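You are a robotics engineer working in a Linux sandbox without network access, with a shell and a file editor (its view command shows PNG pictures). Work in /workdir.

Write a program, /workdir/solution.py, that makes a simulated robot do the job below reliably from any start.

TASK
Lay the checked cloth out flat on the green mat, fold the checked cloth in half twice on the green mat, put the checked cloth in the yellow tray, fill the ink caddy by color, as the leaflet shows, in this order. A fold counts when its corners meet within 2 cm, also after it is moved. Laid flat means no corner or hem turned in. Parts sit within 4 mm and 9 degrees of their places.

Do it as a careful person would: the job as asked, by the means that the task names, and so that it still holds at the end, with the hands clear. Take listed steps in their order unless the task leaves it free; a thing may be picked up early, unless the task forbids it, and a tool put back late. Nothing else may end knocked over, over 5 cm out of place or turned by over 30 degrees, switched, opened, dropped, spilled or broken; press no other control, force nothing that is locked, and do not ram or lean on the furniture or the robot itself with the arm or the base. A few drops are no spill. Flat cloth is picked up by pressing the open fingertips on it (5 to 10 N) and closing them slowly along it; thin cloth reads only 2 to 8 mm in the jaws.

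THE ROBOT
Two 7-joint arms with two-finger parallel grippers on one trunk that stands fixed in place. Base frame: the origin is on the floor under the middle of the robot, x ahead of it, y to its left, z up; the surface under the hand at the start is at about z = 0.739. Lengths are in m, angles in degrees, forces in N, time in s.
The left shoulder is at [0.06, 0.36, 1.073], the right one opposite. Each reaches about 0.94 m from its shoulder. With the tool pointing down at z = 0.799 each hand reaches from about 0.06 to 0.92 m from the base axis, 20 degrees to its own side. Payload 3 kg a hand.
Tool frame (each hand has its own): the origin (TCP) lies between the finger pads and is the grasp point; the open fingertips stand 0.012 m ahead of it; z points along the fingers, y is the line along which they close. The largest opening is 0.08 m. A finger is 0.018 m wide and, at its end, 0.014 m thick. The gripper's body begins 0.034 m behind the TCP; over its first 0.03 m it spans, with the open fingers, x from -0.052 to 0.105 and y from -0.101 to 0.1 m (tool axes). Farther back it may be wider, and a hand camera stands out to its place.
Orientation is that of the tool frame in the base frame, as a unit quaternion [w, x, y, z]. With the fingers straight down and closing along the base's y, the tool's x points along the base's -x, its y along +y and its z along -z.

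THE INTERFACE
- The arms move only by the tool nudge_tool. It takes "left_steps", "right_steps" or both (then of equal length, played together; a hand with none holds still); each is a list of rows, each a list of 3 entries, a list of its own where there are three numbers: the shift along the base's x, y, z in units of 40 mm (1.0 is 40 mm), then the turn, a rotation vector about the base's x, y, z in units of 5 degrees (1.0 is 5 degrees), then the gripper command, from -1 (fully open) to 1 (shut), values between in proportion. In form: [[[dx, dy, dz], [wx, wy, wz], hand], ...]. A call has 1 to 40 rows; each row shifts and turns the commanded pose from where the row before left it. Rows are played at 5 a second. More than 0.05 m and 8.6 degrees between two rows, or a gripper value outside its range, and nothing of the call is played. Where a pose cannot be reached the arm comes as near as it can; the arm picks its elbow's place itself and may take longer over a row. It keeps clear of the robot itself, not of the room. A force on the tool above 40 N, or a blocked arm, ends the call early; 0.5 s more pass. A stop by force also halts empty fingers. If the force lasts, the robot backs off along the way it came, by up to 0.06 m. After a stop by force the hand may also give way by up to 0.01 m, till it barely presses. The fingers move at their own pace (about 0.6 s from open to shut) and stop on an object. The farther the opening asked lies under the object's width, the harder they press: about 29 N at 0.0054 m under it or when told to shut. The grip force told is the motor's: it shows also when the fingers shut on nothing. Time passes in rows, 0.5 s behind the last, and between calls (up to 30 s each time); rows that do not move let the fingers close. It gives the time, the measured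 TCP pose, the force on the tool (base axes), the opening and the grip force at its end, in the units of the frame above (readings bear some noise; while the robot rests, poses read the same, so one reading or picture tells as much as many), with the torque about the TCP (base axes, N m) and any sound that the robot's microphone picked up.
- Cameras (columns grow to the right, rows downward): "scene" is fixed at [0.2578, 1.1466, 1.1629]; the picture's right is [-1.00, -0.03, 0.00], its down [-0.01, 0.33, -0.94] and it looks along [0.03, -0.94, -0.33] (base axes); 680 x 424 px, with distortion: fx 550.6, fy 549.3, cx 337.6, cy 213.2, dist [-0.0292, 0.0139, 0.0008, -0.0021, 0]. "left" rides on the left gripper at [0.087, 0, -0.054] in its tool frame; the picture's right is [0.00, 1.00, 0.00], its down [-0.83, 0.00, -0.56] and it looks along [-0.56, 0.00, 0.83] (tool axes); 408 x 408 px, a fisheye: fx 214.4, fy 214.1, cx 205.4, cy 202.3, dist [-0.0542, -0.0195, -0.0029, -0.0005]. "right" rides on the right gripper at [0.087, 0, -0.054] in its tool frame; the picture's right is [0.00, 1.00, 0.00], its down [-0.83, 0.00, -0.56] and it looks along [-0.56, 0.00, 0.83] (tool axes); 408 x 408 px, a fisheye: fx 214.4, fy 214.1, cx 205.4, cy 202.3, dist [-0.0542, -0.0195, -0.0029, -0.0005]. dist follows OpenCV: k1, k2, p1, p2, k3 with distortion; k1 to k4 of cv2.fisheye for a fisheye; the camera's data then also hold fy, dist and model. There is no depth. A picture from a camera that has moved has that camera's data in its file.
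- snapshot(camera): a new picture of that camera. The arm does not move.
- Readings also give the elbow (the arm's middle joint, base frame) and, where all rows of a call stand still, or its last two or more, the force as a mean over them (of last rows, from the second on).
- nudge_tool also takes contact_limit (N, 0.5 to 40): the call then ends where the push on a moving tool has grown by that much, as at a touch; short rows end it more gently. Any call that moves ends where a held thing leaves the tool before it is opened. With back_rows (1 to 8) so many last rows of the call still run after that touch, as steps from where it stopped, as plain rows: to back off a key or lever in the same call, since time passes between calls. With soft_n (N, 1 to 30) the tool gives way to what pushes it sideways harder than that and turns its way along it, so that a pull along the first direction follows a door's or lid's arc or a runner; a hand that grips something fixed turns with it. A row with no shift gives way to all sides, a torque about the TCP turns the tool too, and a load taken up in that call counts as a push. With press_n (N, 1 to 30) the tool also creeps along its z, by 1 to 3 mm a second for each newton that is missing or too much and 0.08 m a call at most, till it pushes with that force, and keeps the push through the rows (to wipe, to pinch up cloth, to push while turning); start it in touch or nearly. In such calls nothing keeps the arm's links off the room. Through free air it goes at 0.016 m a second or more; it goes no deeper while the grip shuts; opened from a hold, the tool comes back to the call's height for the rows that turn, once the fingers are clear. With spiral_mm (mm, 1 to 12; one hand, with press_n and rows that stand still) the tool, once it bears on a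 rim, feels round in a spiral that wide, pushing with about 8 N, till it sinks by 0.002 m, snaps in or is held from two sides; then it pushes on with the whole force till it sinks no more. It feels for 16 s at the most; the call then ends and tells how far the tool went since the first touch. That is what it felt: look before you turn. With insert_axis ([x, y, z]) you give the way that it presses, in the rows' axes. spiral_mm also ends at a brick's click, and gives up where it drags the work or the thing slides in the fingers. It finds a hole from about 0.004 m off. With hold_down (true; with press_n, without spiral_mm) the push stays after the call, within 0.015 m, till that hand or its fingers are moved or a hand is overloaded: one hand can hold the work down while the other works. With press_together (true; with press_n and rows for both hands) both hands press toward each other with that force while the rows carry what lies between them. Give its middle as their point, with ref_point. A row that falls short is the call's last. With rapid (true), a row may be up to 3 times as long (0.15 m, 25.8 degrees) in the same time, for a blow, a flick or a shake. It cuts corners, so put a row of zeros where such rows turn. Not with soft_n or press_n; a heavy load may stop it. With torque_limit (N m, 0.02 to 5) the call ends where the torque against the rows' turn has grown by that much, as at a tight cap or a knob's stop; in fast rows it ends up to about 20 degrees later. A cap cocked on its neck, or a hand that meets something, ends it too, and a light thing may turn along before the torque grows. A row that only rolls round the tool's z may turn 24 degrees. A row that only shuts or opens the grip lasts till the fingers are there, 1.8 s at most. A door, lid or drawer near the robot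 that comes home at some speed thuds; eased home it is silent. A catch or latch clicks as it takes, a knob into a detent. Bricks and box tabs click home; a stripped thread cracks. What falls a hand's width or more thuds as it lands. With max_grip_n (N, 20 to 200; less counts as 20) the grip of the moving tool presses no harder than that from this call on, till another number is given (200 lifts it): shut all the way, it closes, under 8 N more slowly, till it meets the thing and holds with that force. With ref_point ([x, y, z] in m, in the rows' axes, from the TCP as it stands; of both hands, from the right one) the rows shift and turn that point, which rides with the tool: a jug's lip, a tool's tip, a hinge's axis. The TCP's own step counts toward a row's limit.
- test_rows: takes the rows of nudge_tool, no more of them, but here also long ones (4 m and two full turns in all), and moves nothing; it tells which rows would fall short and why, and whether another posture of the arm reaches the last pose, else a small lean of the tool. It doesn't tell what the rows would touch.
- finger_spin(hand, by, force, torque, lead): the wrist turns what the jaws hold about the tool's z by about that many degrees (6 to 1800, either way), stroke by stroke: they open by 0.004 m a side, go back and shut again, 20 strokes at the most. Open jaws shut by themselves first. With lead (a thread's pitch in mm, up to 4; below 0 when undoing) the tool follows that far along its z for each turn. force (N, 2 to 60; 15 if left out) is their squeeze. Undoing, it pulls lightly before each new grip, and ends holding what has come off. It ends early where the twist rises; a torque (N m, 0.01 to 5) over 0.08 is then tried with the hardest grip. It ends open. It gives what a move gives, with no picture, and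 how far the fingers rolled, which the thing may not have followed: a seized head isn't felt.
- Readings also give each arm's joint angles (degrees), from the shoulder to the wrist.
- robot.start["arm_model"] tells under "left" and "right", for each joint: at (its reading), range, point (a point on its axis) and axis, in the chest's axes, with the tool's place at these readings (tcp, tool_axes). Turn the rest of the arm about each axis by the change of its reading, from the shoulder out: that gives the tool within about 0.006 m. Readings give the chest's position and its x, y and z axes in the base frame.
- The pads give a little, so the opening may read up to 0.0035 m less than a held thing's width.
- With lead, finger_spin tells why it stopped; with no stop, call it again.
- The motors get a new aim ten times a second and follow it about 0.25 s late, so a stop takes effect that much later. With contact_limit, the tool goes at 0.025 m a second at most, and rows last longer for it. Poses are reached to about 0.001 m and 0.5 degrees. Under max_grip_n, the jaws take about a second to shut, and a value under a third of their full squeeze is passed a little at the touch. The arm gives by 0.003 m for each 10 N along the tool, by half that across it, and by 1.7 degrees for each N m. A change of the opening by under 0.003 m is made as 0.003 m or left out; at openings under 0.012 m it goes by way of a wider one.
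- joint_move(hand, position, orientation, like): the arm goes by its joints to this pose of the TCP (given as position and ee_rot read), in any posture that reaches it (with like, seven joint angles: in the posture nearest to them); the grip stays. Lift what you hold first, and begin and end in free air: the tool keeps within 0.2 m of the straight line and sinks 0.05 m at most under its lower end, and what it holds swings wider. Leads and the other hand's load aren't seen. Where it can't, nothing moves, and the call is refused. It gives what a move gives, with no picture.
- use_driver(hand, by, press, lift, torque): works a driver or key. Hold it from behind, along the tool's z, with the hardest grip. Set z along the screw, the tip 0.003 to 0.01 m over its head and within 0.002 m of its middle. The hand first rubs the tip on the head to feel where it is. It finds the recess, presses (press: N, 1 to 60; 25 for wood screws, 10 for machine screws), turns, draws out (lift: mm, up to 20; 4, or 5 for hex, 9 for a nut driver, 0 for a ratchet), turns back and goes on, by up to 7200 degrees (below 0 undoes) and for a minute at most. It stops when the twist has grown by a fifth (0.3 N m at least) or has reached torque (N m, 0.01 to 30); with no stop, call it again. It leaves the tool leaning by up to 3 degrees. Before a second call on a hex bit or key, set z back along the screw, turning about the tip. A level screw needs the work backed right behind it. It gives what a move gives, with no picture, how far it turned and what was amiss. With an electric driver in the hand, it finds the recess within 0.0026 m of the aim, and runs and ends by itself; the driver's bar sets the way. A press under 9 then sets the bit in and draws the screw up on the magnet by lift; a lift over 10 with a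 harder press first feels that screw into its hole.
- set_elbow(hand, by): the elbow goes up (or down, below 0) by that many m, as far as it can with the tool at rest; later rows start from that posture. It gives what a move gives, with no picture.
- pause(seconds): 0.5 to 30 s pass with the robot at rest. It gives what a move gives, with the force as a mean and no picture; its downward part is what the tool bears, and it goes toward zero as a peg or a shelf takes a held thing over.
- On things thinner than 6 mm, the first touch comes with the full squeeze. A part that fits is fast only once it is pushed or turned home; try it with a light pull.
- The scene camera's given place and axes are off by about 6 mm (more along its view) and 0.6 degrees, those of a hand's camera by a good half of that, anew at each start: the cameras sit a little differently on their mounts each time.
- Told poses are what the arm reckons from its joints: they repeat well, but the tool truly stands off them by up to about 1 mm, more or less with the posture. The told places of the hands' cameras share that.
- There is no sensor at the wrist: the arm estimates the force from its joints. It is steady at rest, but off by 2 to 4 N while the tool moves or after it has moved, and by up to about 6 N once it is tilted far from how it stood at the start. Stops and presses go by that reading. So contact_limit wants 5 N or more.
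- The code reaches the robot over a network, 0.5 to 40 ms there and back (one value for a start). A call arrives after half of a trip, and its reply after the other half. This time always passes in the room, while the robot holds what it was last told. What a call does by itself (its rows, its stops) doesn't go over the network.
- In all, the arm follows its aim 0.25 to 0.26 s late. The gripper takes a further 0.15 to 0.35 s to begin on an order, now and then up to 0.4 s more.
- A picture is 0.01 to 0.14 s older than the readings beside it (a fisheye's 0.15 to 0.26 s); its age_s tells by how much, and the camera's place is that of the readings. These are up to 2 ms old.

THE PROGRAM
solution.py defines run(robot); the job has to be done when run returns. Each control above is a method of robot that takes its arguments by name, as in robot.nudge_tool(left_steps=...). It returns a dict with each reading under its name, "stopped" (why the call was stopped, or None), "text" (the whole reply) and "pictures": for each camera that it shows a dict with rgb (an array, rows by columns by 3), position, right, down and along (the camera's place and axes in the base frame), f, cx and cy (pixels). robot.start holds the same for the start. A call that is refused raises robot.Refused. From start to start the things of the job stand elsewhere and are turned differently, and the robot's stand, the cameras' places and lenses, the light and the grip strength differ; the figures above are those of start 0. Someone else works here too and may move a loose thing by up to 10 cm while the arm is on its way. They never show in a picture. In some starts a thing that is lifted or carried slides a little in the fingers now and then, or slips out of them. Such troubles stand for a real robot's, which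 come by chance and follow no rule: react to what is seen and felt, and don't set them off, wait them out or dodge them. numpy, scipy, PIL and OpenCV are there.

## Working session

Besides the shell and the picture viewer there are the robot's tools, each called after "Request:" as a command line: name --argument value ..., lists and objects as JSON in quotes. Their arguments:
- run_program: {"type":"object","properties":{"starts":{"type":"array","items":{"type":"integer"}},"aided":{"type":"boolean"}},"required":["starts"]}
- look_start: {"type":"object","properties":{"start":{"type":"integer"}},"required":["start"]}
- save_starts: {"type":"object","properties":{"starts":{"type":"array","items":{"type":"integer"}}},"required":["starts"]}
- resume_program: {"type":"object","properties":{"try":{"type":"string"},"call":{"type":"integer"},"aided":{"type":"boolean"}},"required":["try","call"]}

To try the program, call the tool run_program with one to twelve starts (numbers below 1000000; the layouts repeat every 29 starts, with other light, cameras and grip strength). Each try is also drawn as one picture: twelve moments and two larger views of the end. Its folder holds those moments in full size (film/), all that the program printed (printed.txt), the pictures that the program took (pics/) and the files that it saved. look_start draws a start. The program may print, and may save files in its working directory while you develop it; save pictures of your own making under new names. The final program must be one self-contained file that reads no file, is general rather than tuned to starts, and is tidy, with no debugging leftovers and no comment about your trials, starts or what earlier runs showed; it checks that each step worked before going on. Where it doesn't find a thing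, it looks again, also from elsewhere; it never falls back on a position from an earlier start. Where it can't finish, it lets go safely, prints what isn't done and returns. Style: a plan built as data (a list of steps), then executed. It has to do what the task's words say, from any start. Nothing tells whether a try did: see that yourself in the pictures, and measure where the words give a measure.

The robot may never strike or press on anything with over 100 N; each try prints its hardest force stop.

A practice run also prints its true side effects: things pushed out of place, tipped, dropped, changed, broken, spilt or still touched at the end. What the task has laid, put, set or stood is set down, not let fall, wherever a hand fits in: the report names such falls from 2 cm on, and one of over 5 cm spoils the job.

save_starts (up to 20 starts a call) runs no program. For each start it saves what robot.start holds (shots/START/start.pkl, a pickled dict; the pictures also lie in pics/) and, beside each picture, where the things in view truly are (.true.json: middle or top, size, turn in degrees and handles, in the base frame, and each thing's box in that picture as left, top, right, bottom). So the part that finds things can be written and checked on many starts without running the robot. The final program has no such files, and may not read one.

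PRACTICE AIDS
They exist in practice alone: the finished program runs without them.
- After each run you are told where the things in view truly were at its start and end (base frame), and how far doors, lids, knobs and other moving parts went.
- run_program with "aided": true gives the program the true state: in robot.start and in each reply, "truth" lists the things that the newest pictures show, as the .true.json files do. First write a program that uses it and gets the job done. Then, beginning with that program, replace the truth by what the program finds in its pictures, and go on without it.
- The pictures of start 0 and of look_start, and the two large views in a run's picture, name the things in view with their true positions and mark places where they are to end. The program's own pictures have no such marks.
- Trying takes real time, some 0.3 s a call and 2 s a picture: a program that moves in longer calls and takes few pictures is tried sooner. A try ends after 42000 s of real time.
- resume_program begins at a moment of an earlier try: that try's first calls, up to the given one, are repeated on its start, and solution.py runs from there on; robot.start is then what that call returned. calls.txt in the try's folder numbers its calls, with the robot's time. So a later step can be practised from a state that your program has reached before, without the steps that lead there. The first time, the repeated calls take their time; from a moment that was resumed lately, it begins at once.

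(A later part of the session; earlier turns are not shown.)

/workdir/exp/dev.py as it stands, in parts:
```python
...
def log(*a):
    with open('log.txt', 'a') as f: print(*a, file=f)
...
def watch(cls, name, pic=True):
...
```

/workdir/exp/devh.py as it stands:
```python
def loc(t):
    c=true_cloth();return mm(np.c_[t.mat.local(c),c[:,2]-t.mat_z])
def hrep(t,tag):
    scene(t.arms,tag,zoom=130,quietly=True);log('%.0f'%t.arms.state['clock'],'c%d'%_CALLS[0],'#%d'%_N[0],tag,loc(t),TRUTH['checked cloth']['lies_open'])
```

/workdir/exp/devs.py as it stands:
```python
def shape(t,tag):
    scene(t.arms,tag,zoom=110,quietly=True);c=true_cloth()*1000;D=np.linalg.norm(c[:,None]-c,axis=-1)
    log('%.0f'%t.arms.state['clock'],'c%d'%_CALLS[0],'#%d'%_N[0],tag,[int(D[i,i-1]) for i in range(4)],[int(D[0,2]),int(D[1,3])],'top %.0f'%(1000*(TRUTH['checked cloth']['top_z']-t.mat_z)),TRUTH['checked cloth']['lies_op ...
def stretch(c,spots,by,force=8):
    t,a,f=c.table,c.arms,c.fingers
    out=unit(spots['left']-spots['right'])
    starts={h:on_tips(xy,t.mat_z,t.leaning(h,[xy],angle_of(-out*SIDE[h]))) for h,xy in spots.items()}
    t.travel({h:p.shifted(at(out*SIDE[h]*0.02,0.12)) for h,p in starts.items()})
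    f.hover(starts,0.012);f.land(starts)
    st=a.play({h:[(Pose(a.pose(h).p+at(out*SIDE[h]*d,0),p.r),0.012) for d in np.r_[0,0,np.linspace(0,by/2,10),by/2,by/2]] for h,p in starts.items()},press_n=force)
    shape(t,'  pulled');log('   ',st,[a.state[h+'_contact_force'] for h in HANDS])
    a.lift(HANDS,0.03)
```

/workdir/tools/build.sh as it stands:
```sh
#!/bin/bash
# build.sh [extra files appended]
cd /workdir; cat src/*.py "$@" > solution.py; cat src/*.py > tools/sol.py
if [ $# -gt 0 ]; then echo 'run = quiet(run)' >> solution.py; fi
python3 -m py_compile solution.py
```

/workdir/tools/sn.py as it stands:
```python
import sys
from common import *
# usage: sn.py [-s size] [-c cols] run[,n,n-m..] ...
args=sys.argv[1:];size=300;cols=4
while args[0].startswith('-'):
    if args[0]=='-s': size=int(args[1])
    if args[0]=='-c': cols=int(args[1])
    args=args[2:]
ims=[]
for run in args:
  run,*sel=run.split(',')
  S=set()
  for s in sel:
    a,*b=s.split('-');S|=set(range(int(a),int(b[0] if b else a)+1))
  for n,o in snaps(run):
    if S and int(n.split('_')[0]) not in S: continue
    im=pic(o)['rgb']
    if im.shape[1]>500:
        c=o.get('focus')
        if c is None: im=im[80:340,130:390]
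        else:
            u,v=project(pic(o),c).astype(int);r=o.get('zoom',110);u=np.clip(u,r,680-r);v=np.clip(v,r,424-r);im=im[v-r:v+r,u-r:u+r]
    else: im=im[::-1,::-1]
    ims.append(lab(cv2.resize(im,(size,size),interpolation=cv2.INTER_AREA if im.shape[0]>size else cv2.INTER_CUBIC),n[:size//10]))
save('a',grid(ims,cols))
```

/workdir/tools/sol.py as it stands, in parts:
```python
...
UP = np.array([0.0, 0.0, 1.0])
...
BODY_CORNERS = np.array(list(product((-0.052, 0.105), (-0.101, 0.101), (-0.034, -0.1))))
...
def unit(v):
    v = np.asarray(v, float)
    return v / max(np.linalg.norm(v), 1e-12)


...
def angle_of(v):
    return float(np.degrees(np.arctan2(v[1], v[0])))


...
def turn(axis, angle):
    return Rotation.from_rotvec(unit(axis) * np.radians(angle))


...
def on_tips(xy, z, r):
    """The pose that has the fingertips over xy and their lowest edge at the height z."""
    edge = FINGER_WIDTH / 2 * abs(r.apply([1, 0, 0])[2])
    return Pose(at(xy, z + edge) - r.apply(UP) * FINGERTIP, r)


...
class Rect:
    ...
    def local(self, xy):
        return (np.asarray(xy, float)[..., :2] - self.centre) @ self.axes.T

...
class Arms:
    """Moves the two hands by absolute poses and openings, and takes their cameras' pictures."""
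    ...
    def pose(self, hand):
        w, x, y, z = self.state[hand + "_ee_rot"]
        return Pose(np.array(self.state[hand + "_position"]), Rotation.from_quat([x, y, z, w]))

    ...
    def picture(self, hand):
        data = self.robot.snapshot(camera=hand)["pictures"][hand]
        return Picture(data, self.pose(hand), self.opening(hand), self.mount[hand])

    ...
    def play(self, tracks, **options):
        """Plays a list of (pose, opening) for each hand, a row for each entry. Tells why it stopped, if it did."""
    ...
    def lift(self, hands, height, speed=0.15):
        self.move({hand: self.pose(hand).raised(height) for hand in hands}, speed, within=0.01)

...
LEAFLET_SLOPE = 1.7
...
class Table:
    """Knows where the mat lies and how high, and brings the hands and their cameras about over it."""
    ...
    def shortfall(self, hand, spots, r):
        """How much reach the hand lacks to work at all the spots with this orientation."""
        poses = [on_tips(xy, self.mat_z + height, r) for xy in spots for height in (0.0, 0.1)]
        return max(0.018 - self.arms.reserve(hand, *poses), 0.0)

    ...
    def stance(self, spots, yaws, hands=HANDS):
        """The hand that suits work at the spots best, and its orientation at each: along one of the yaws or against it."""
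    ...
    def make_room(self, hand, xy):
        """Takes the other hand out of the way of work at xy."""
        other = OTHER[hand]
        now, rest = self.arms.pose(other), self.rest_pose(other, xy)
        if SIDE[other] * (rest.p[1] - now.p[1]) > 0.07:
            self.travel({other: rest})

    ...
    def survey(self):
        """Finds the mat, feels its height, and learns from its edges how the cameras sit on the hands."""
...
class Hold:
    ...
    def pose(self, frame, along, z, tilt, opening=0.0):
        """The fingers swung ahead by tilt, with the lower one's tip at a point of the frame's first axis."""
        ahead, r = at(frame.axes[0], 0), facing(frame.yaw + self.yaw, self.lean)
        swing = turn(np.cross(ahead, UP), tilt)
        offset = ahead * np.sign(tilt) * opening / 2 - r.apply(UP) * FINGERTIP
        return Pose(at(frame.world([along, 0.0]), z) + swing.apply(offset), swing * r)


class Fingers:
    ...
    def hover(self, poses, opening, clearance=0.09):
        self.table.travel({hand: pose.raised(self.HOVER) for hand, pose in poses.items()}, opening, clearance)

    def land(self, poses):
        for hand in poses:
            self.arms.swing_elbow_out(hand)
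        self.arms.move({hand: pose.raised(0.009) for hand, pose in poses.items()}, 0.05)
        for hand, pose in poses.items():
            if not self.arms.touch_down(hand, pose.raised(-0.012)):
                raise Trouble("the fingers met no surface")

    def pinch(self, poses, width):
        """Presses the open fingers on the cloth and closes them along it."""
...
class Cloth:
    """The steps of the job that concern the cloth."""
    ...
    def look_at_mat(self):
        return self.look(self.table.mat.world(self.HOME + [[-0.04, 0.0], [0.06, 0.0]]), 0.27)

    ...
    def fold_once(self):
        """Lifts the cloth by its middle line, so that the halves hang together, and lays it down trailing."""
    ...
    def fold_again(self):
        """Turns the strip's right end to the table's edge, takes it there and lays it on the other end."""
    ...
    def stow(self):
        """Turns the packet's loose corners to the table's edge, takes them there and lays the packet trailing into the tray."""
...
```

View /workdir/v/a.png

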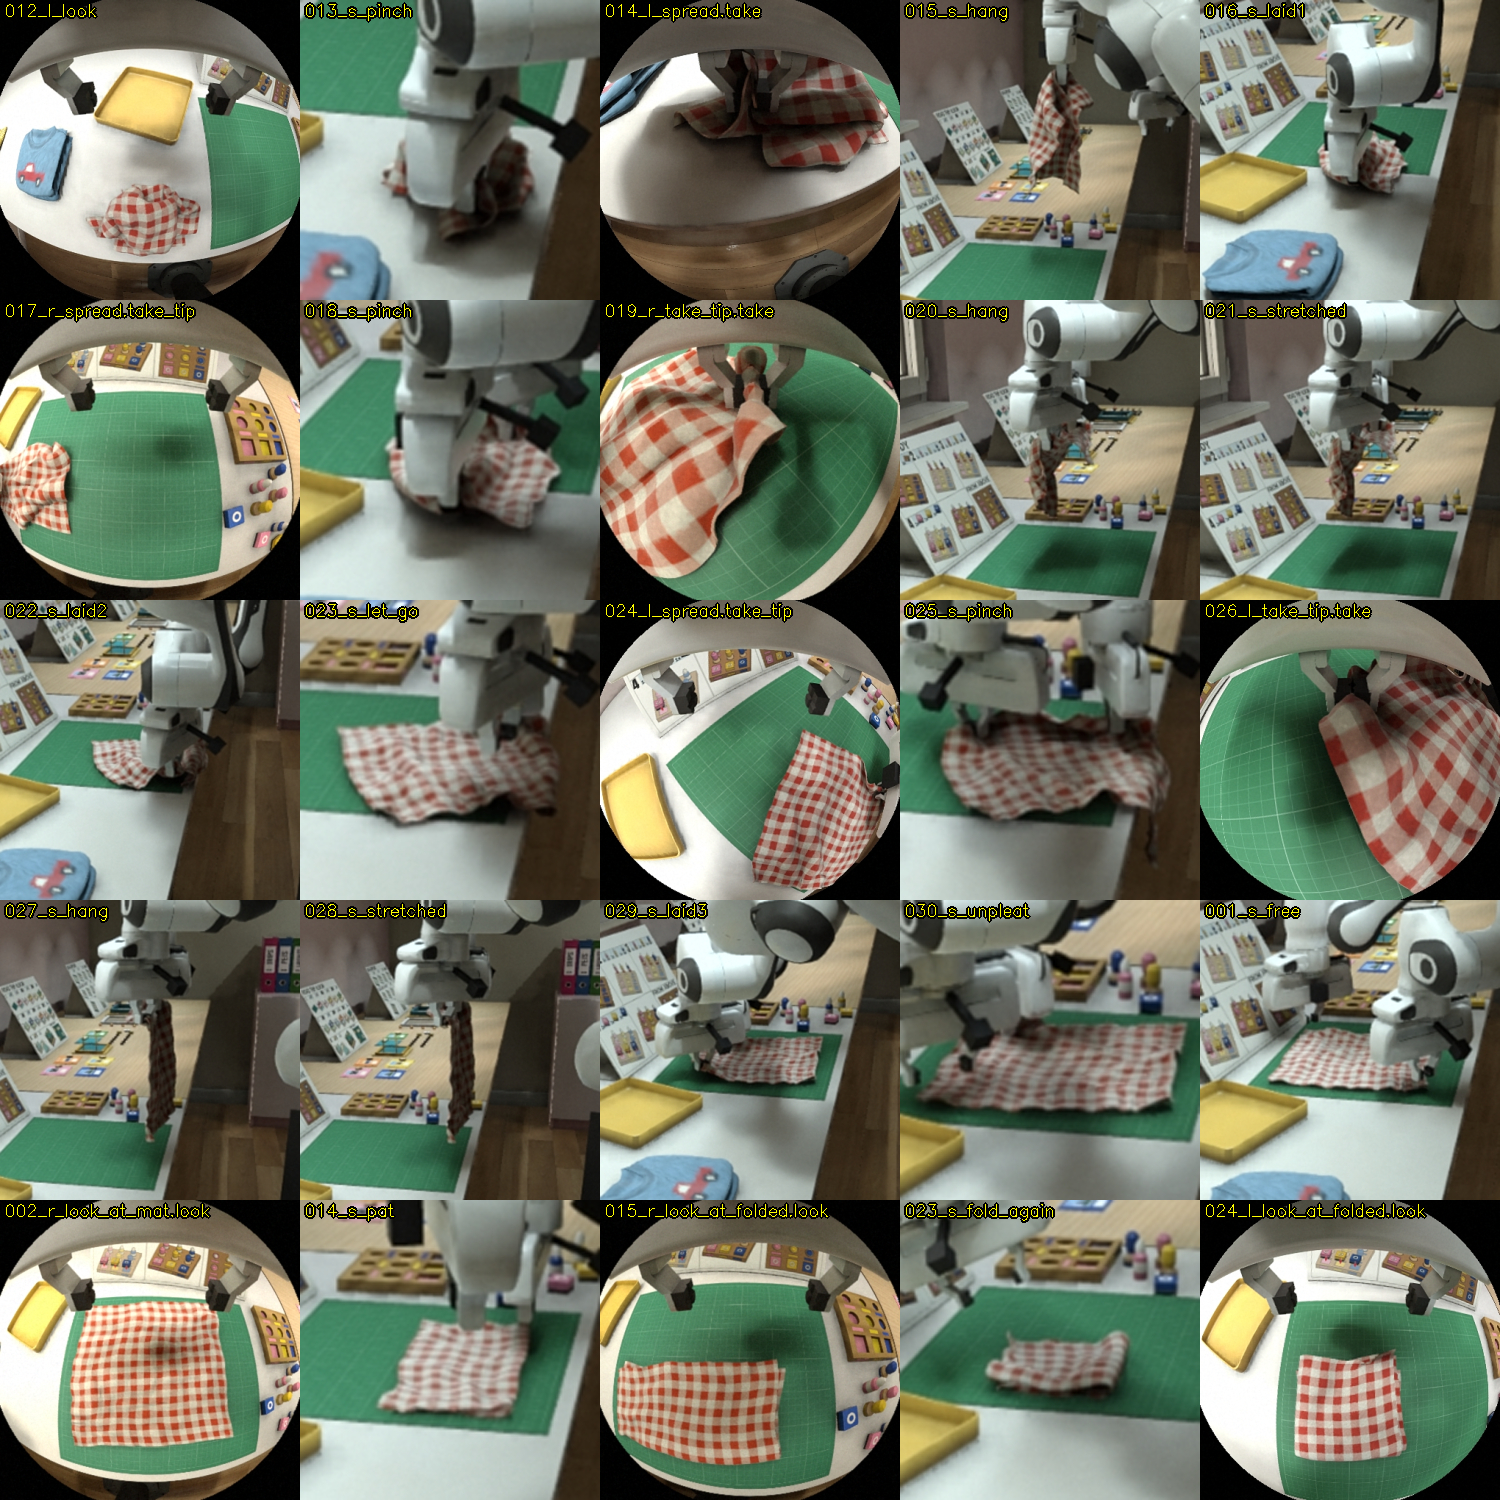

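```bash
cd /workdir/tools && for s in 4 15 20; do ls ../runs/094_start$s | tr '\n' ' '; echo; cut -c1-200 ../runs/094_start$s/log.txt | head -8; done; cat ../runs/097_start15/log.txt | cut -c1-150 | tail -22;  cat ../runs/097_start20/log.txt | cut -c1-150 | tail; python3 sn.py -s 500 -c 3 097_start4,12 097_start15,12 097_start20,12
```

```text
calls.txt crash.txt film film.png log.txt moves.txt pics printed.txt snap001_l_survey.find_mat.pkl snap002_r_survey.find_mat.pkl snap003_l__sv.survey.pkl snap004_l__sv.survey.pkl snap005_l__sv.survey.pkl snap006_l__sv.survey.pkl snap007_r__sv.survey.pkl snap008_r__sv.survey.pkl snap009_r__sv.survey.pkl snap010_r__sv.survey.pkl snap011_r_survey.find_edge.pkl snap012_l_look.pkl snap013_s_pinch.pkl snap014_s_hang.pkl snap015_s_let_go.pkl snap016_s_laid.pkl snap017_r_look_at_mat.look.pkl snap018_r_look_at_mat.look.pkl snap019_s_pinch.pkl snap020_s_hang.pkl snap021_s_let_go.pkl snap022_s_laid.pkl snap023_r_look_at_mat.look.pkl snap024_r_look_at_mat.look.pkl snap025_s_pinch.pkl solution.py 
survey Rect(centre=array([ 0.6102, -0.0388]), size=array([0.3667, 0.4067]), yaw=np.float64(7.108297983857202)) 0.7436 {'left': array([ 0.0022,  0.0061,  0.0025,  0.0017,  0.0018, -0.0074]), 'right': a
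   sight [12] at [-109,331] size [112,180] yaw 5.6 area 0.21 gaps [31,24,18,27]
65 c40 #13 pinch 2.2 sides [81, 210, 162, 82] top 63 0.27
72 c43 #14 hang [[-104,279,322],[-157,213,118],[-159,120,159],[-120,198,397]] 0.18
   !! 77.6 run.tip_round.carry left hand out of reach, approached as far as the arm can: row 27 (row 27: the arm is stretched; short by 0.014
   !! 79.1 tip_round._w.let_go left hand out of reach, approached as far as the arm can: row 2 (row 2: the arm is stretched; short by 0.005 m
80 c47 #15 let_go sides [139, 279, 172, 133] top 36 0.59
80 c48 #16 laid [[164,-13,15],[-84,117,3],[-29,-46,2],[80,-123,2]] 0.59
calls.txt crash.txt film film.png log.txt moves.txt pics printed.txt snap001_l_survey.find_mat.pkl snap002_r_survey.find_mat.pkl snap003_l__sv.survey.pkl snap004_l__sv.survey.pkl snap005_l__sv.survey.pkl snap006_l__sv.survey.pkl snap007_r__sv.survey.pkl snap008_r__sv.survey.pkl snap009_r__sv.survey.pkl snap010_r__sv.survey.pkl snap011_r_survey.find_edge.pkl snap012_l_look.pkl snap013_s_pinch.pkl snap014_s_hang.pkl snap015_s_let_go.pkl snap016_s_laid.pkl snap017_r_look_at_mat.look.pkl snap018_r_look_at_mat.look.pkl snap019_s_pinch.pkl solution.py 
survey Rect(centre=array([ 0.6892, -0.1005]), size=array([0.3723, 0.4123]), yaw=np.float64(3.737896776218669)) 0.7472 {'left': array([-0.0017, -0.0027, -0.007 , -0.005 ,  0.0027,  0.0024]), 'right': a
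   sight [12] at [-120,316] size [164,126] yaw -41.4 area 0.21 gaps [6,3,38,23]
65 c39 #13 pinch 2.1 sides [72, 195, 145, 95] top 56 0.26
72 c42 #14 hang [[-142,136,412],[-134,167,150],[-173,236,85],[-178,86,247]] 0.17
   !! 77.0 run.tip_round.carry left hand out of reach, approached as far as the arm can: row 21 (row 21: the arm is stretched; short by 0.018
   !! 77.9 tip_round._w.let_go left hand out of reach, approached as far as the arm can: row 2 (row 2: the arm is stretched; short by 0.005 m
   !! 79.3 lift.move.glide left hand out of reach, approached as far as the arm can: row 3 (row 3: the arm is stretched; short by 0.011 m
83 c47 #15 let_go sides [136, 166, 136, 172] top 53 0.38
calls.txt crash.txt film film.png log.txt moves.txt pics printed.txt snap001_l_survey.find_mat.pkl snap002_r_survey.find_mat.pkl snap003_l__sv.survey.pkl snap004_l__sv.survey.pkl snap005_l__sv.survey.pkl snap006_l__sv.survey.pkl snap007_r__sv.survey.pkl snap008_r__sv.survey.pkl snap009_r__sv.survey.pkl snap010_r__sv.survey.pkl snap011_r_survey.find_edge.pkl snap012_r_look.pkl snap013_s_pinch.pkl snap014_s_hang.pkl snap015_s_let_go.pkl snap016_s_laid.pkl snap017_r_look_at_mat.look.pkl snap018_r_look_at_mat.look.pkl snap019_s_pinch.pkl solution.py 
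survey Rect(centre=array([ 0.4711, -0.456 ]), size=array([0.3686, 0.4086]), yaw=np.float64(3.669292106343646)) 0.7464 {'left': array([-0.0015, -0.0015, -0.0051, -0.0044,  0.0057,  0.0022]), 'right': a
   sight [12] at [-85,315] size [124,140] yaw -43.6 area 0.19 gaps [26,0,5,4]
56 c37 #13 pinch 2.6 HALF [[-51,14,3],[-35,56,-1]] top 56 0.21
63 c40 #14 hang [[-125,-192,352],[-218,-151,190],[-144,-170,138],[-122,-170,298]] 0.13
72 c44 #15 let_go HALF [[14,7,1],[-49,53,13]] top 28 0.37
72 c45 #16 laid [[118,77,3],[-71,-1,15],[-22,-54,2],[105,69,2]] 0.37
   sight [17, 18] at [47,55] size [138,247] yaw -42.7 area 0.36 gaps [35,31,13,6]
88 c57 #19 pinch HALF [[16,8,2],[-58,65,13]] top 28 0.38
70 c40 #13 pinch 2.6 sides [38, 179, 146, 115] top 55 0.27
78 c44 #15 hang [[-191,250,402],[-106,211,169],[-92,314,104],[-196,295,241]] 0.15
84 c46 #16 laid1 [[-80,-148,10],[-11,85,3],[37,197,15],[-161,40,5]] 0.53
   sight [17] at [-3,34] size [276,185] yaw 40.0 area 0.53 gaps [2,12,2,58]
   grip left [44,191] inward -93 0
108 c57 #18 pinch 2.2 2.7 sides [201, 248, 89, 242] top 42 0.5
112 c61 #20 hang [[-46,-115,262],[67,85,118],[6,215,270],[-45,37,127]] 0.27
   span 0.267 0.299 True [[0.8, -3.9, 0.8], [-1.1, 6.2, 0.4]] [0.0022, 0.0029]
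114 c63 #21 stretched [[-49,-127,259],[52,81,125],[4,233,271],[-40,47,151]] 0.26
122 c66 #22 laid2 [[-180,-130,2],[-8,71,34],[-154,227,10],[-94,51,2]] 0.52
124 c69 #23 let_go 2.2 sides [196, 262, 211, 183] top 38 0.55
   sight [24] at [-102,64] size [167,321] yaw -0.1 area 0.52 gaps [58,12,4,79]
   grip right [8,57] inward 171 0
144 c80 #25 pinch 2.2 2.2 sides [197, 241, 193, 193] top 39 0.5
148 c84 #27 hang [[-201,-131,137],[-132,-32,315],[-136,168,309],[-175,115,137]] 0.22
   span 0.183 0.188 True [[0.3, -2.7, -0.4], [0.2, 4.5, 0.7]] [0.0021, 0.0021]
149 c86 #28 stretched [[-181,-133,134],[-132,-33,314],[-136,170,309],[-175,115,137]] 0.22
156 c89 #29 laid3 [[-111,-164,15],[104,-55,14],[105,136,8],[-110,84,18]] 0.79
162 c94 #30 unpleat 2.1 sides [252, 235, 232, 257] top 29 0.82
168 c99 #31 unpleat sides [253, 260, 259, 256] top 18 0.9
168 c100 #32 end [[-113,-159,15],[139,-92,12],[152,167,12],[-93,93,18]] 0.9
   sight [33, 34] at [30,6] size [285,292] yaw 6.6 area 0.90 gaps [2,30,8,33]
survey Rect(centre=array([ 0.4715, -0.4558]), size=array([0.3679, 0.4079]), yaw=np.float64(3.6311318324541864)) 0.7464 {'left': array([-0.0014, -0.001
   sight [12] at [-85,314] size [118,145] yaw -40.5 area 0.18 gaps [29,1,9,6]
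   grip right [-79,408] inward -93 0
63 c38 #13 pinch 3.3 HALF [[26,42,0],[42,79,0]] top 49 0.22
71 c42 #15 hang [[-58,295,350],[19,357,213],[-29,330,164],[-116,295,310]] 0.12
77 c44 #16 laid1 [[-67,-47,2],[29,97,11],[-61,103,2],[-126,-14,3]] 0.37
   sight [17] at [-28,3] size [153,203] yaw 2.8 area 0.35 gaps [16,9,21,10]
   grip left [-34,119] inward -94 -40
101 c56 #18 pinch 3.6 2.6 HALF [[59,-36,-1],[58,6,0]] top 39 0.32
   !! 105.7 draw.move.glide stopped in row 1 (left hand): the force on the tool passed its limit at 60 N (the readings are from after the 
```

View /workdir/v/a.png

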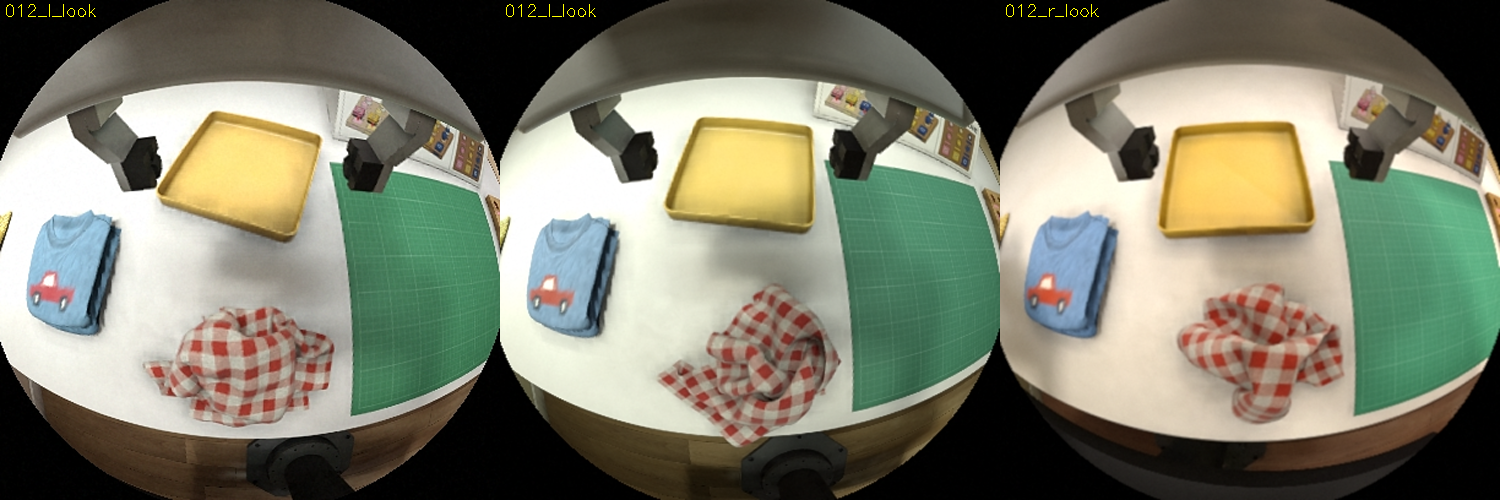

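```bash
cd /workdir/tools && ls -d ../runs/*start{6,27,35,56,64,85} 2>/dev/null | tr '\n' ' '; grep -v survey ../runs/113_start6/log.txt | cut -c1-150 | head -12; ls ../runs/113_start6 | grep snap | tr '\n' ' ' | cut -c300-900; python3 sn.py -s 380 -c 4 113_start6,12,14,16,17 113_start27,12,14,16,17
```

```text
../runs/037_start27 ../runs/038_start27 ../runs/068_start6 ../runs/069_start27 ../runs/069_start6 ../runs/070_start27 ../runs/070_start6 ../runs/071_start6 ../runs/072_start27 ../runs/073_start6 ../runs/074_start6 ../runs/110_start27 ../runs/113_start27 ../runs/113_start6 >> Done: find the mat and the table's edge
   sight [12] at [-76,381] size [220,302] yaw -1.2 area 0.73 gaps [1,3,12,11]
63 c40 #13 slide sides [242, 302, 235, 277] top 30 0.71
   sight [14] at [-91,321] size [192,268] yaw 4.7 area 0.58 gaps [2,12,10,4]
   sight [15] at [-91,320] size [191,277] yaw 4.6 area 0.59 gaps [3,12,8,1]
84 c54 #16 slide sides [240, 302, 241, 291] top 29 0.73
   sight [17] at [-92,311] size [188,293] yaw 2.8 area 0.61 gaps [1,10,1,5]
118 c71 #18 slide sides [241, 298, 298, 298] top 18 0.93
   sight [19] at [-74,26] size [238,342] yaw 13.1 area 0.84 gaps [22,65,3,1]
137 c83 #20 slide 11.9 11.6 sides [237, 303, 303, 295] top 20 0.91
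   sight [21, 22] at [-12,15] size [293,303] yaw 8.2 area 0.99 gaps [32,16,2,2]
>> Not done: lay the cloth out flat on the mat
l_find.look.pkl snap013_s_slide.pkl snap014_l_find.look.pkl snap015_l_find.look.pkl snap016_s_slide.pkl snap017_l_find.look.pkl snap018_s_slide.pkl snap019_r_find.look.pkl snap020_s_slide.pkl snap021_r_look_at_mat.look.pkl snap022_r_look_at_mat.look.pkl 
```

View /workdir/v/a.png

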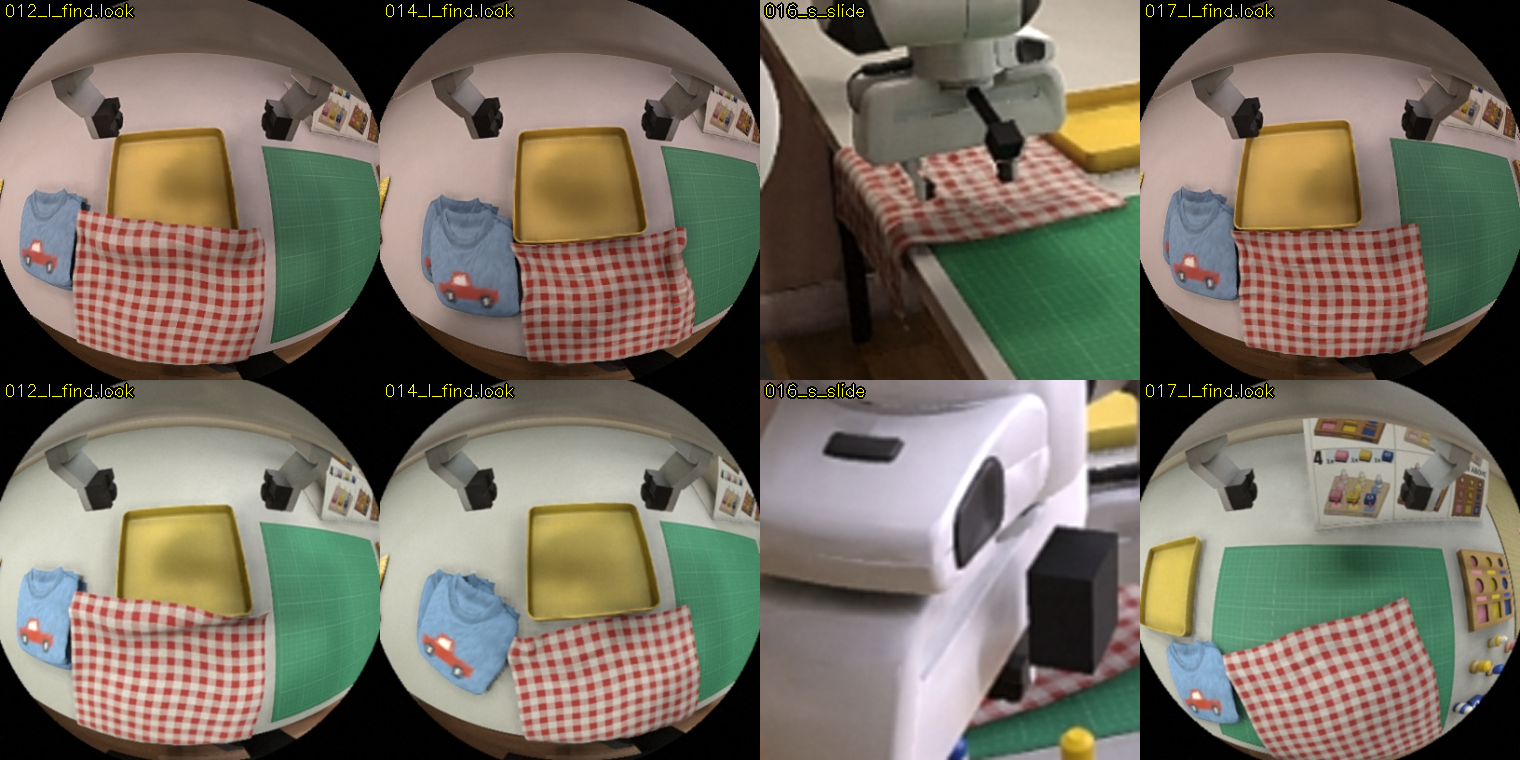

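```bash
cd /workdir; for r in 070_start6 071_start6 072_start27 073_start6 074_start6; do echo == $r; awk '/^def run\(robot\)/{n++} n>=2' runs/$r/solution.py | tail -n 32 | cut -c1-210 | grep -v "^run =" | tail -n 16; grep -v survey runs/$r/log.txt | cut -c1-130 | tail -n 7; done
```

```text
== 070_start6
   sight [11] at [-74,382] size [223,303] yaw -1.1 area 0.75 gaps [1,0,11,12]
53 c33 #12 hold_laundry sides [268, 301, 254, 283] top 30 0.84
72 c42 #13 pinch 2.3 sides [270, 303, 233, 291] top 31 0.84
73 c44 #14 draw 2.3 sides [272, 302, 230, 293] top 32 0.84
76 c46 #15 draw 2.3 sides [260, 298, 240, 297] top 34 0.83
82 c51 #16 unpleat sides [262, 302, 235, 217] top 44 0.71
   sight [17] at [-80,379] size [211,261] yaw -0.8 area 0.58 gaps [5,1,2,32]
== 071_start6
== 072_start27
== 073_start6
   !! 103.8 run.go.glide right hand out of reach, approached as far as the arm can: row 9 (row 9: the arm is stretched; short by 0
== 074_start6grep: runs/071_start6/log.txt: No such file or directory
grep: runs/072_start27/log.txt: No such file or directory
grep: runs/074_start6/log.txt: No such file or directory
```

```bash
cd /workdir; for r in 071_start6 072_start27 073_start6 074_start6; do echo == $r; tail -n 19 runs/$r/solution.py | cut -c1-190 | grep -v "^run =" | tail -n 13; cut -c1-130 runs/$r/printed.txt | head -n 14; done
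```

```text
== 071_start6
Sight.follow = _fo
for _n in ('pinch', 'unpleat', 'pat', 'slide', 'let_go'): watch(Fingers, _n)
for _n in ('unroll_hem',): watch(Cloth, _n)
START = int(os.getcwd().split('start')[-1])
def run(robot):
    a=Arms(robot);t=Table(a);t.survey();c=Cloth(t);m=t.mat
    a.play({'left':[(a.pose('left'),0.04)]*12},press_n=25)
    out=[a.pose('left').p[2]-t.z,a.state['left_contact_force']]
    for k in range(16):
        s=a.glide({'right':a.pose('right').shifted(at(-m.axes[1]*0.01,0))},0.03)
        f=a.state['right_contact_force'];out.append((f[1],a.state['left_contact_force'][2]))
        if s or f[1]>28: break
    print(out,s,a.opening('right'));scene(a,'x',quietly=True);a.picture('left')
[np.float64(0.025499999999999967), [-0.8, -0.5, 28.0], (1.2, 27.4), (2.7, 27.5), (5.4, 27.9), (9.6, 28.6), (12.7, 29.0), (14.8, 29
== 072_start27
Sight.follow = _fo
for _n in ('pinch', 'unpleat', 'pat', 'slide', 'let_go'): watch(Fingers, _n)
for _n in ('unroll_hem',): watch(Cloth, _n)
START = int(os.getcwd().split('start')[-1])
def run(robot):
    a=Arms(robot);t=Table(a);t.survey();c=Cloth(t);m=t.mat
    a.play({'left':[(a.pose('left'),0.04)]*12},press_n=25)
    out=[a.pose('left').p[2]-t.z,a.state['left_contact_force']]
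    for k in range(16):
        s=a.glide({'right':a.pose('right').shifted(at(-m.axes[1]*0.01,0))},0.03)
        f=a.state['right_contact_force'];out.append((f[1],a.state['left_contact_force'][2]))
        if s or f[1]>28: break
    print(out,s,a.opening('right'));scene(a,'x',quietly=True);a.picture('left')
[np.float64(0.02529999999999999), [-2.3, -1.1, 25.6], (2.5, 25.6), (5.4, 25.4), (8.0, 26.3), (11.9, 26.8), (14.7, 27.5), (15.7, 27
== 073_start6
    a=Arms(robot);t=Table(a);t.survey();c=Cloth(t);m=t.mat
    a.play({'left':[(a.pose('left'),0.04)]*12},press_n=20)
    P0=a.pose('right');F=lambda:np.round(a.state['right_contact_force']).astype(int).tolist()
    def go(d,sp=0.05):
        s=a.glide({'right':P0.shifted(d)},sp);return F(),bool(s)
    print('pull',go([0,-0.07,0]))
    print('up',go([0,-0.05,0.1]),go([0,0.0,0.17]))
    print('near',go([0,-0.07,0]),go([-0.12,-0.04,0.0]),go([-0.2,0.03,0.0]))
    print('far',go([0,-0.07,0.02]),go([0.12,-0.055,0.03]),go([0.2,-0.01,0.03]),go([0,-0.03,0.02]))
    for k in range(3):
        s=a.play({'right':[(P0.shifted([0,y,0.02]),0.0) for y in (0.04,0.04,-0.09-0.005*k,-0.09-0.005*k)*4]},rapid=True)
        print('jerk',s,F())
    scene(a,'x',quietly=True)
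pull ([0, 17, 0], False)
up ([1, 16, -7], False) ([1, 7, -8], False)
near ([1, 18, 1], False) ([12, 18, 1], False) ([13, 10, 0], False)
far ([-1, 15, -2], False) ([-6, 11, -2], False) ([-8, 7, -1], False) ([2, 2, -1], False)
jerk None [1, 23, -1]
jerk None [3, 23, -1]
jerk None [2, 25, -2]
== 074_start6
_follow = Sight.follow
def _fo(self, frame, outline):
    m = _follow(self, frame, outline); log('   follow', mm(frame.local(m.world([0.15, 0])) - [0.15, 0]), '%.1f' % (m.yaw - frame.yaw)); return m
Sight.follow = _fo
for _n in ('pinch', 'unpleat', 'pat', 'slide', 'let_go'): watch(Fingers, _n)
for _n in ('unroll_hem',): watch(Cloth, _n)
START = int(os.getcwd().split('start')[-1])
def run(robot):
    a=Arms(robot);t=Table(a);t.survey();c=Cloth(t);m=t.mat
    C=scene(a);s=C[3]+unit(C[0]-C[3])*0.06;s[2]=t.z+0.012
    for yaw in (0,-90,-170,80):
        r=facing(yaw,-5);eye=s-r.apply([-0.56,0,0.83])*0.135+at(heading(yaw)*0.03,0.02)
        t.look_from('left',Pose(eye-r.apply([0.087,0,-0.054]),r))
```

```bash
cd /workdir; cat runs/071_start6/printed.txt runs/072_start27/printed.txt; cd tools; python3 sn.py -s 500 -c 3 074_start6 071_start6
```

```text
[np.float64(0.025499999999999967), [-0.8, -0.5, 28.0], (1.2, 27.4), (2.7, 27.5), (5.4, 27.9), (9.6, 28.6), (12.7, 29.0), (14.8, 29.1), (18.6, 29.2), (22.5, 30.1), (28.0, 29.0), (33.2, 28.9)] None 0.0023
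[np.float64(0.02529999999999999), [-2.3, -1.1, 25.6], (2.5, 25.6), (5.4, 25.4), (8.0, 26.3), (11.9, 26.8), (14.7, 27.5), (15.7, 27.2), (17.6, 27.3), (21.2, 28.5), (25.5, 29.2), (28.0, 29.6), (32.2, 30.4)] None 0.0023
```

View /workdir/v/a.png

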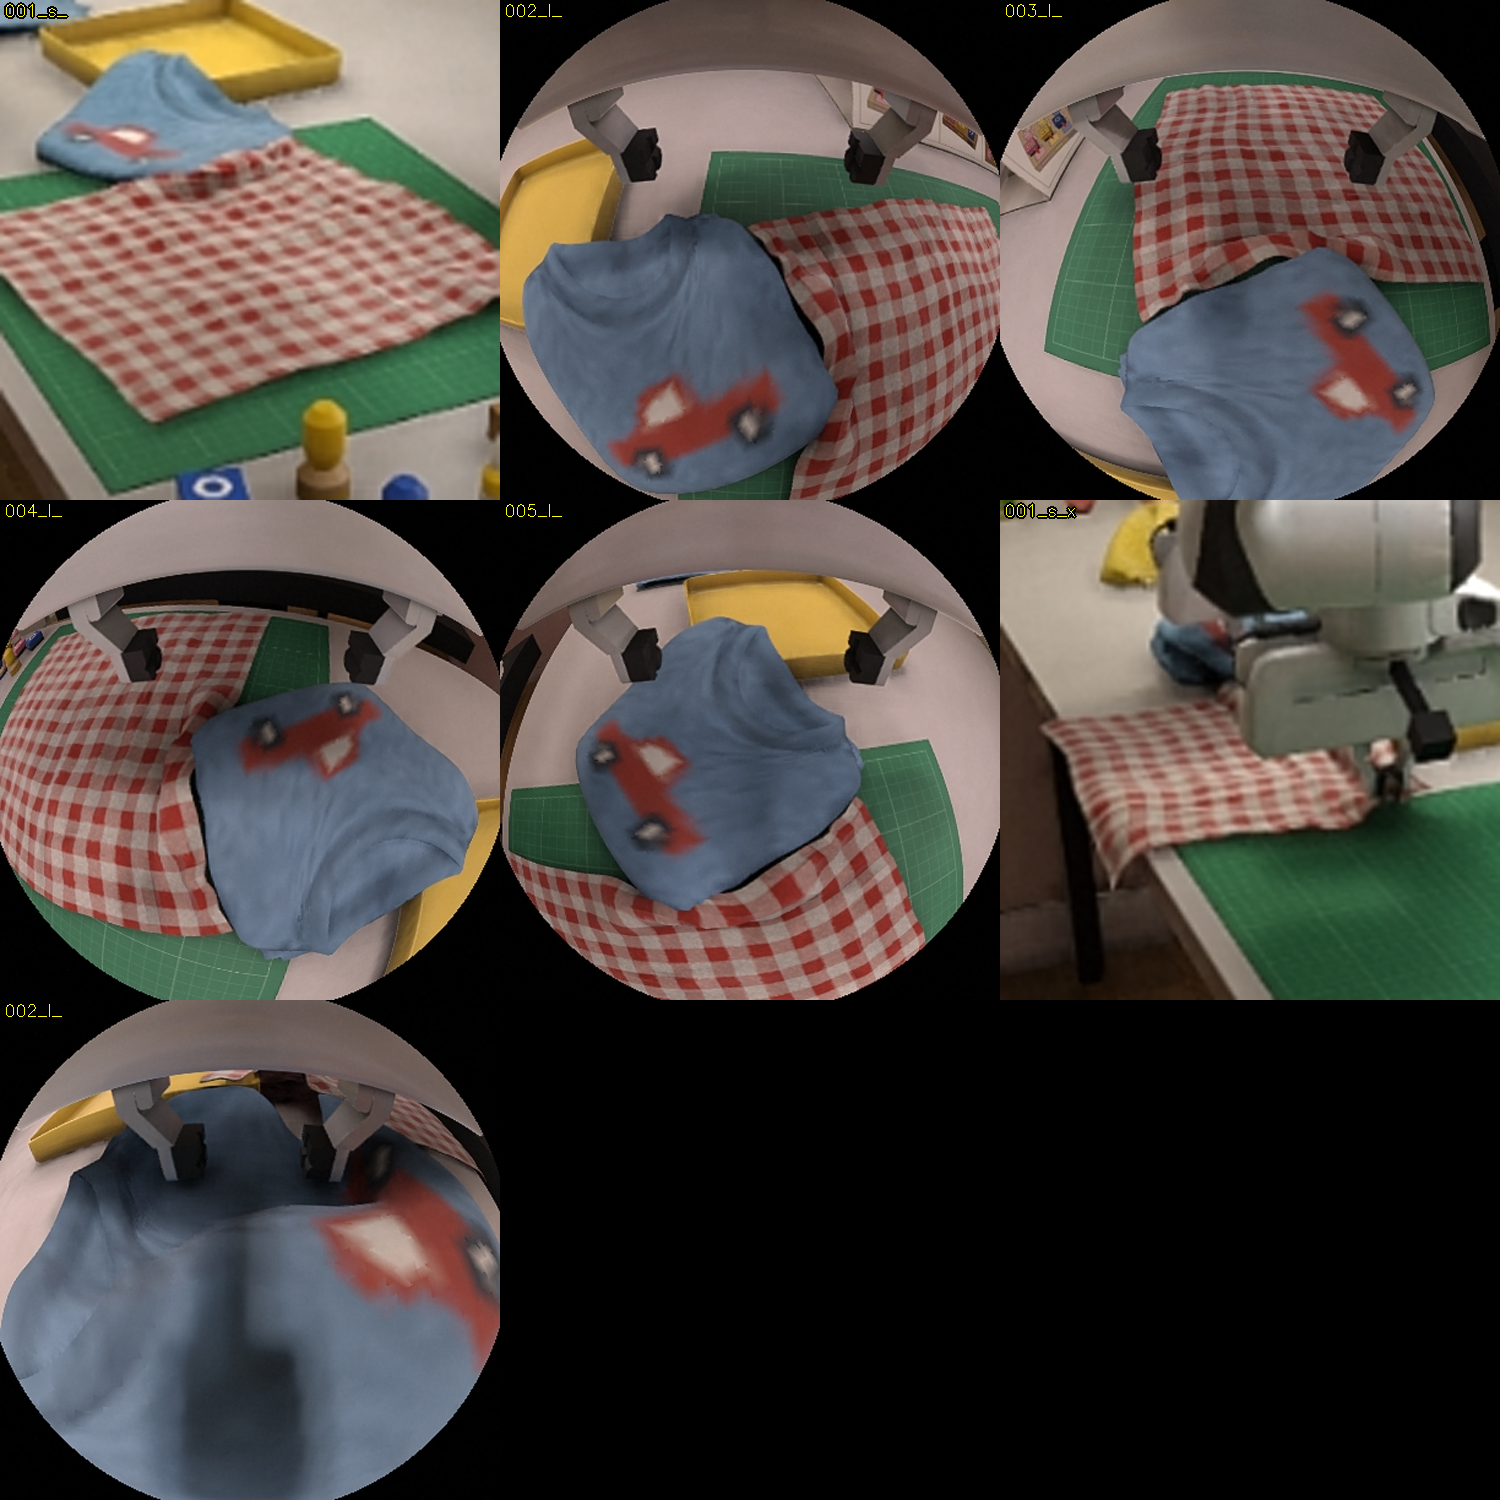

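```bash
cd /workdir/tools; grep -v "survey\|!!" ../runs/095_start4/log.txt | cut -c1-130 | tail -n 12; python3 sn.py -s 500 -c 3 094_start4,16,22 097_start15,32
```

```text
   sight [1, 2] at [-14,-34] size [276,201] yaw -30.1 area 0.58 gaps [5,7,52,6]
90 c6 #3 start [[164,-13,15],[-84,117,3],[-29,-46,2],[80,-123,2]] 0.59
yaws [-69, 60]
118 c17 #4 pinch sides [125, 267, 173, 138] top 28 0.6
```

View /workdir/v/a.png

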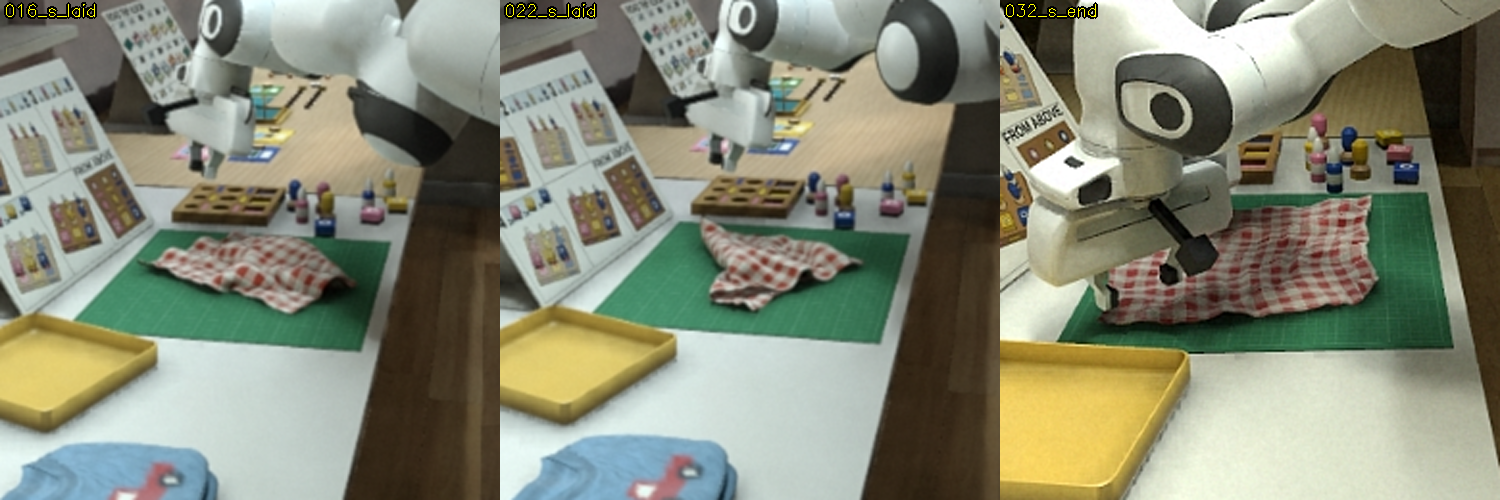

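```bash
cd /workdir; sed -n 70,120p exp/dev.py | cut -c1-220; cat > exp/e70.py <<'EOF'
for _n in ('fold_again','stow'): watch(Cloth,_n)
def rib(c,tip,middle,W=0.046,D=0.044):
    t,a,f=c.table,c.arms,c.fingers
    inward=unit(middle-tip);spot=tip+D*inward
    hand,rs=t.stance([spot],[angle_of(inward)]);r=rs[0]
    if not is_clear(t,on_tips(spot,t.mat_z,r)): r=turn(UP,180)*r;log('flip',t.shortfall(hand,[spot],r))
    t.make_room(hand,spot);p={hand:on_tips(spot,t.mat_z,r)}
    f.hover(p,W);f.pinch(p,W);a.picture(hand)
    f.land(p)
    a.play({hand:[(a.pose(hand),o) for o in np.arange(0.012,W+0.012,0.005)]},press_n=5)
    a.lift([hand],0.03);a.picture(hand);hrep(t,'rib')
def is_clear(t,pose):
    corners=pose.p+pose.r.apply(BODY_CORNERS);x,y=t.mat.local(corners).T;z=corners[:,2]-t.z
    return (x-z/LEAFLET_SLOPE).max()<0.185 and not np.any((y<-0.21)&(z<0.07))
def run(robot):
    a=Arms(robot);t=Table(a);t.survey();c=Cloth(t)
    hrep(t,'begin');shape(t,'begin')
    s=c.look_at_mat()
    for k in (1,2): rib(c,s.corners()[k],s.middle)
    shape(t,'ribbed');c.look_at_mat()
    c.fold_once();c.fold_again();c.stow()
EOF
tools/build.sh exp/dev.py exp/devh.py exp/devs.py exp/devc.py exp/e70.py
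```

```text
        if max(D[p] for p in pairs) < 90: return 'HALF ' + mm([(c[i] - c[j]) / 1000 for i, j in pairs])
    return 'sides ' + str([int(D[i, i - 1]) for i in range(4)])
def watch(cls, name, pic=True):
    f = getattr(cls, name)
    def _w(self, *a, **k):
        try: return f(self, *a, **k)
        finally:
            ar = self.arms
            aided = 'truth' in ar.robot.start
            if aided: scene(ar, name, quietly=True)
            log('%.0f' % ar.state['clock'], 'c%d' % _CALLS[0], '#%d' % _N[0], name, *[round(ar.opening(h) * 1000, 1) for h in HANDS if 0 < ar.opening(h) < 0.012], *([fold_report(), 'top %.0f' % (1000 * (TRUTH['checked cl
    setattr(cls, name, _w)
_CALLS = [0]
_ainit = Arms.__init__
class _Counted:
    def __init__(s, r): s._r = r
    def __getattr__(s, n):
        v = getattr(s._r, n)
        if n in ('start', 'Refused'): return v
        _CALLS[0] += 1; return v
def _ai(self, robot): _ainit(self, _Counted(robot))
Arms.__init__ = _ai
_sinit = Sight.__init__
def _si(self, table, pictures, *a, **k):
    _sinit(self, table, pictures, *a, **k); r = self.rect
    log('   sight', [p.number for p in pictures], 'at', mm(table.mat.local(r.centre)), 'size', mm(r.size), 'yaw %.1f' % (r.yaw - table.mat.yaw), 'area %.2f' % (self.area / CLOTH_SIDE ** 2), 'gaps', mm(self.corner_gaps())
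Sight.__init__ = _si
_follow = Sight.follow
def _fo(self, frame, outline):
    m = _follow(self, frame, outline); log('   follow', mm(frame.local(m.world([0.15, 0])) - [0.15, 0]), '%.1f' % (m.yaw - frame.yaw)); return m
Sight.follow = _fo
for _n in ('pinch', 'unpleat', 'pat', 'slide', 'let_go'): watch(Fingers, _n)
watch(Fingers, 'take_overhang')
START = int(os.getcwd().split('start')[-1])
def closeup(t, xy, yaw, hand=None, h=0.022):
    a = t.arms; r = facing(yaw, 22)
    pose = on_tips(np.asarray(xy)[:2] + 0.005 * heading(yaw), t.mat_z + h, r)
    hand = hand or max(HANDS, key=lambda k: min(a.reserve(k, pose), 0.05) + 0.001 * SIDE[k])
    if a.reserve(hand, pose) < 0.01: return
    t.make_room(hand, xy); t.travel({hand: pose}, FULL_OPENING); a.picture(hand)
```

Request:
resume_program --try "106_start4" --call 152 --aided true

```text
start 4: the program ran to its end; ended at 504 s after 138 calls; force stops 0; side effects: ink cloth is still touched; picture: runs/118_start4/film.png
truly, at the start (base frame, m): checked cloth middle [0.459, 0.283, 0.761], its own corners [[0.43, 0.4, 0.743], [0.415, 0.201, 0.745], [0.528, 0.315, 0.743], [0.445, 0.331, 0.752]], 25% lying open; green mat top [0.61, -0.038, 0.744], turned -83.0 degrees; yellow tray top [0.729, 0.317, 0.746], turned -102.0 degrees; pink ink cube middle [0.5, -0.355, 0.753], turned -6.0 degrees; pink dauber middle [0.592, -0.385, 0.768], turned -74.0 degrees; pink ink refill middle [0.61, -0.32, 0.772], turned -174.0 degrees; yellow ink cube middle [0.474, -0.425, 0.753], turned 15.0 degrees; yellow dauber middle [0.569, -0.329, 0.768], turned -80.0 degrees; yellow ink refill middle [0.499, -0.478, 0.772], turned 162.0 degrees; blue ink cube middle [0.558, -0.269, 0.753], turned 104.0 degrees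; blue dauber middle [0.641, -0.384, 0.768], turned 95.0 degrees; blue ink refill middle [0.518, -0.402, 0.772], turned 6.0 degrees; oak ink caddy middle [0.744, -0.349, 0.753], turned -83.0 degrees; yellow tray middle [0.729, 0.317, 0.756], turned -102.0 degrees; folded blue baby t-shirt middle [0.537, 0.552, 0.771]; folded blue baby t-shirt middle [0.532, 0.546, 0.752]
truly, at the end (base frame, m): checked cloth middle [0.478, -0.053, 0.752], its own corners [[0.397, -0.086, 0.78], [0.402, -0.065, 0.77], [0.407, -0.052, 0.758], [0.397, -0.056, 0.741]], 26% lying open; green mat top [0.61, -0.038, 0.744], turned -83.0 degrees; yellow tray top [0.729, 0.317, 0.746], turned -102.0 degrees; pink ink cube middle [0.5, -0.355, 0.753], turned -6.0 degrees; pink dauber middle [0.592, -0.385, 0.768], turned -74.0 degrees; pink ink refill middle [0.61, -0.32, 0.772], turned -174.0 degrees; yellow ink cube middle [0.474, -0.425, 0.753], turned 15.0 degrees; yellow dauber middle [0.569, -0.329, 0.768], turned -80.0 degrees; yellow ink refill middle [0.499, -0.478, 0.772], turned 162.0 degrees; blue ink cube middle [0.558, -0.269, 0.753], turned 104.0 degrees; blue dauber middle [0.641, -0.384, 0.768], turned 95.0 degrees; blue ink refill middle [0.518, -0.402, 0.772], turned 6.0 degrees; oak ink caddy middle [0.744, -0.349, 0.753], turned -83.0 degrees
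CRASH Trouble('the fingers did not catch all layers of the cloth') [('stow', 1188), ('_t', 2114), ('_w', 2056), ('take_overhang', 951)]
```

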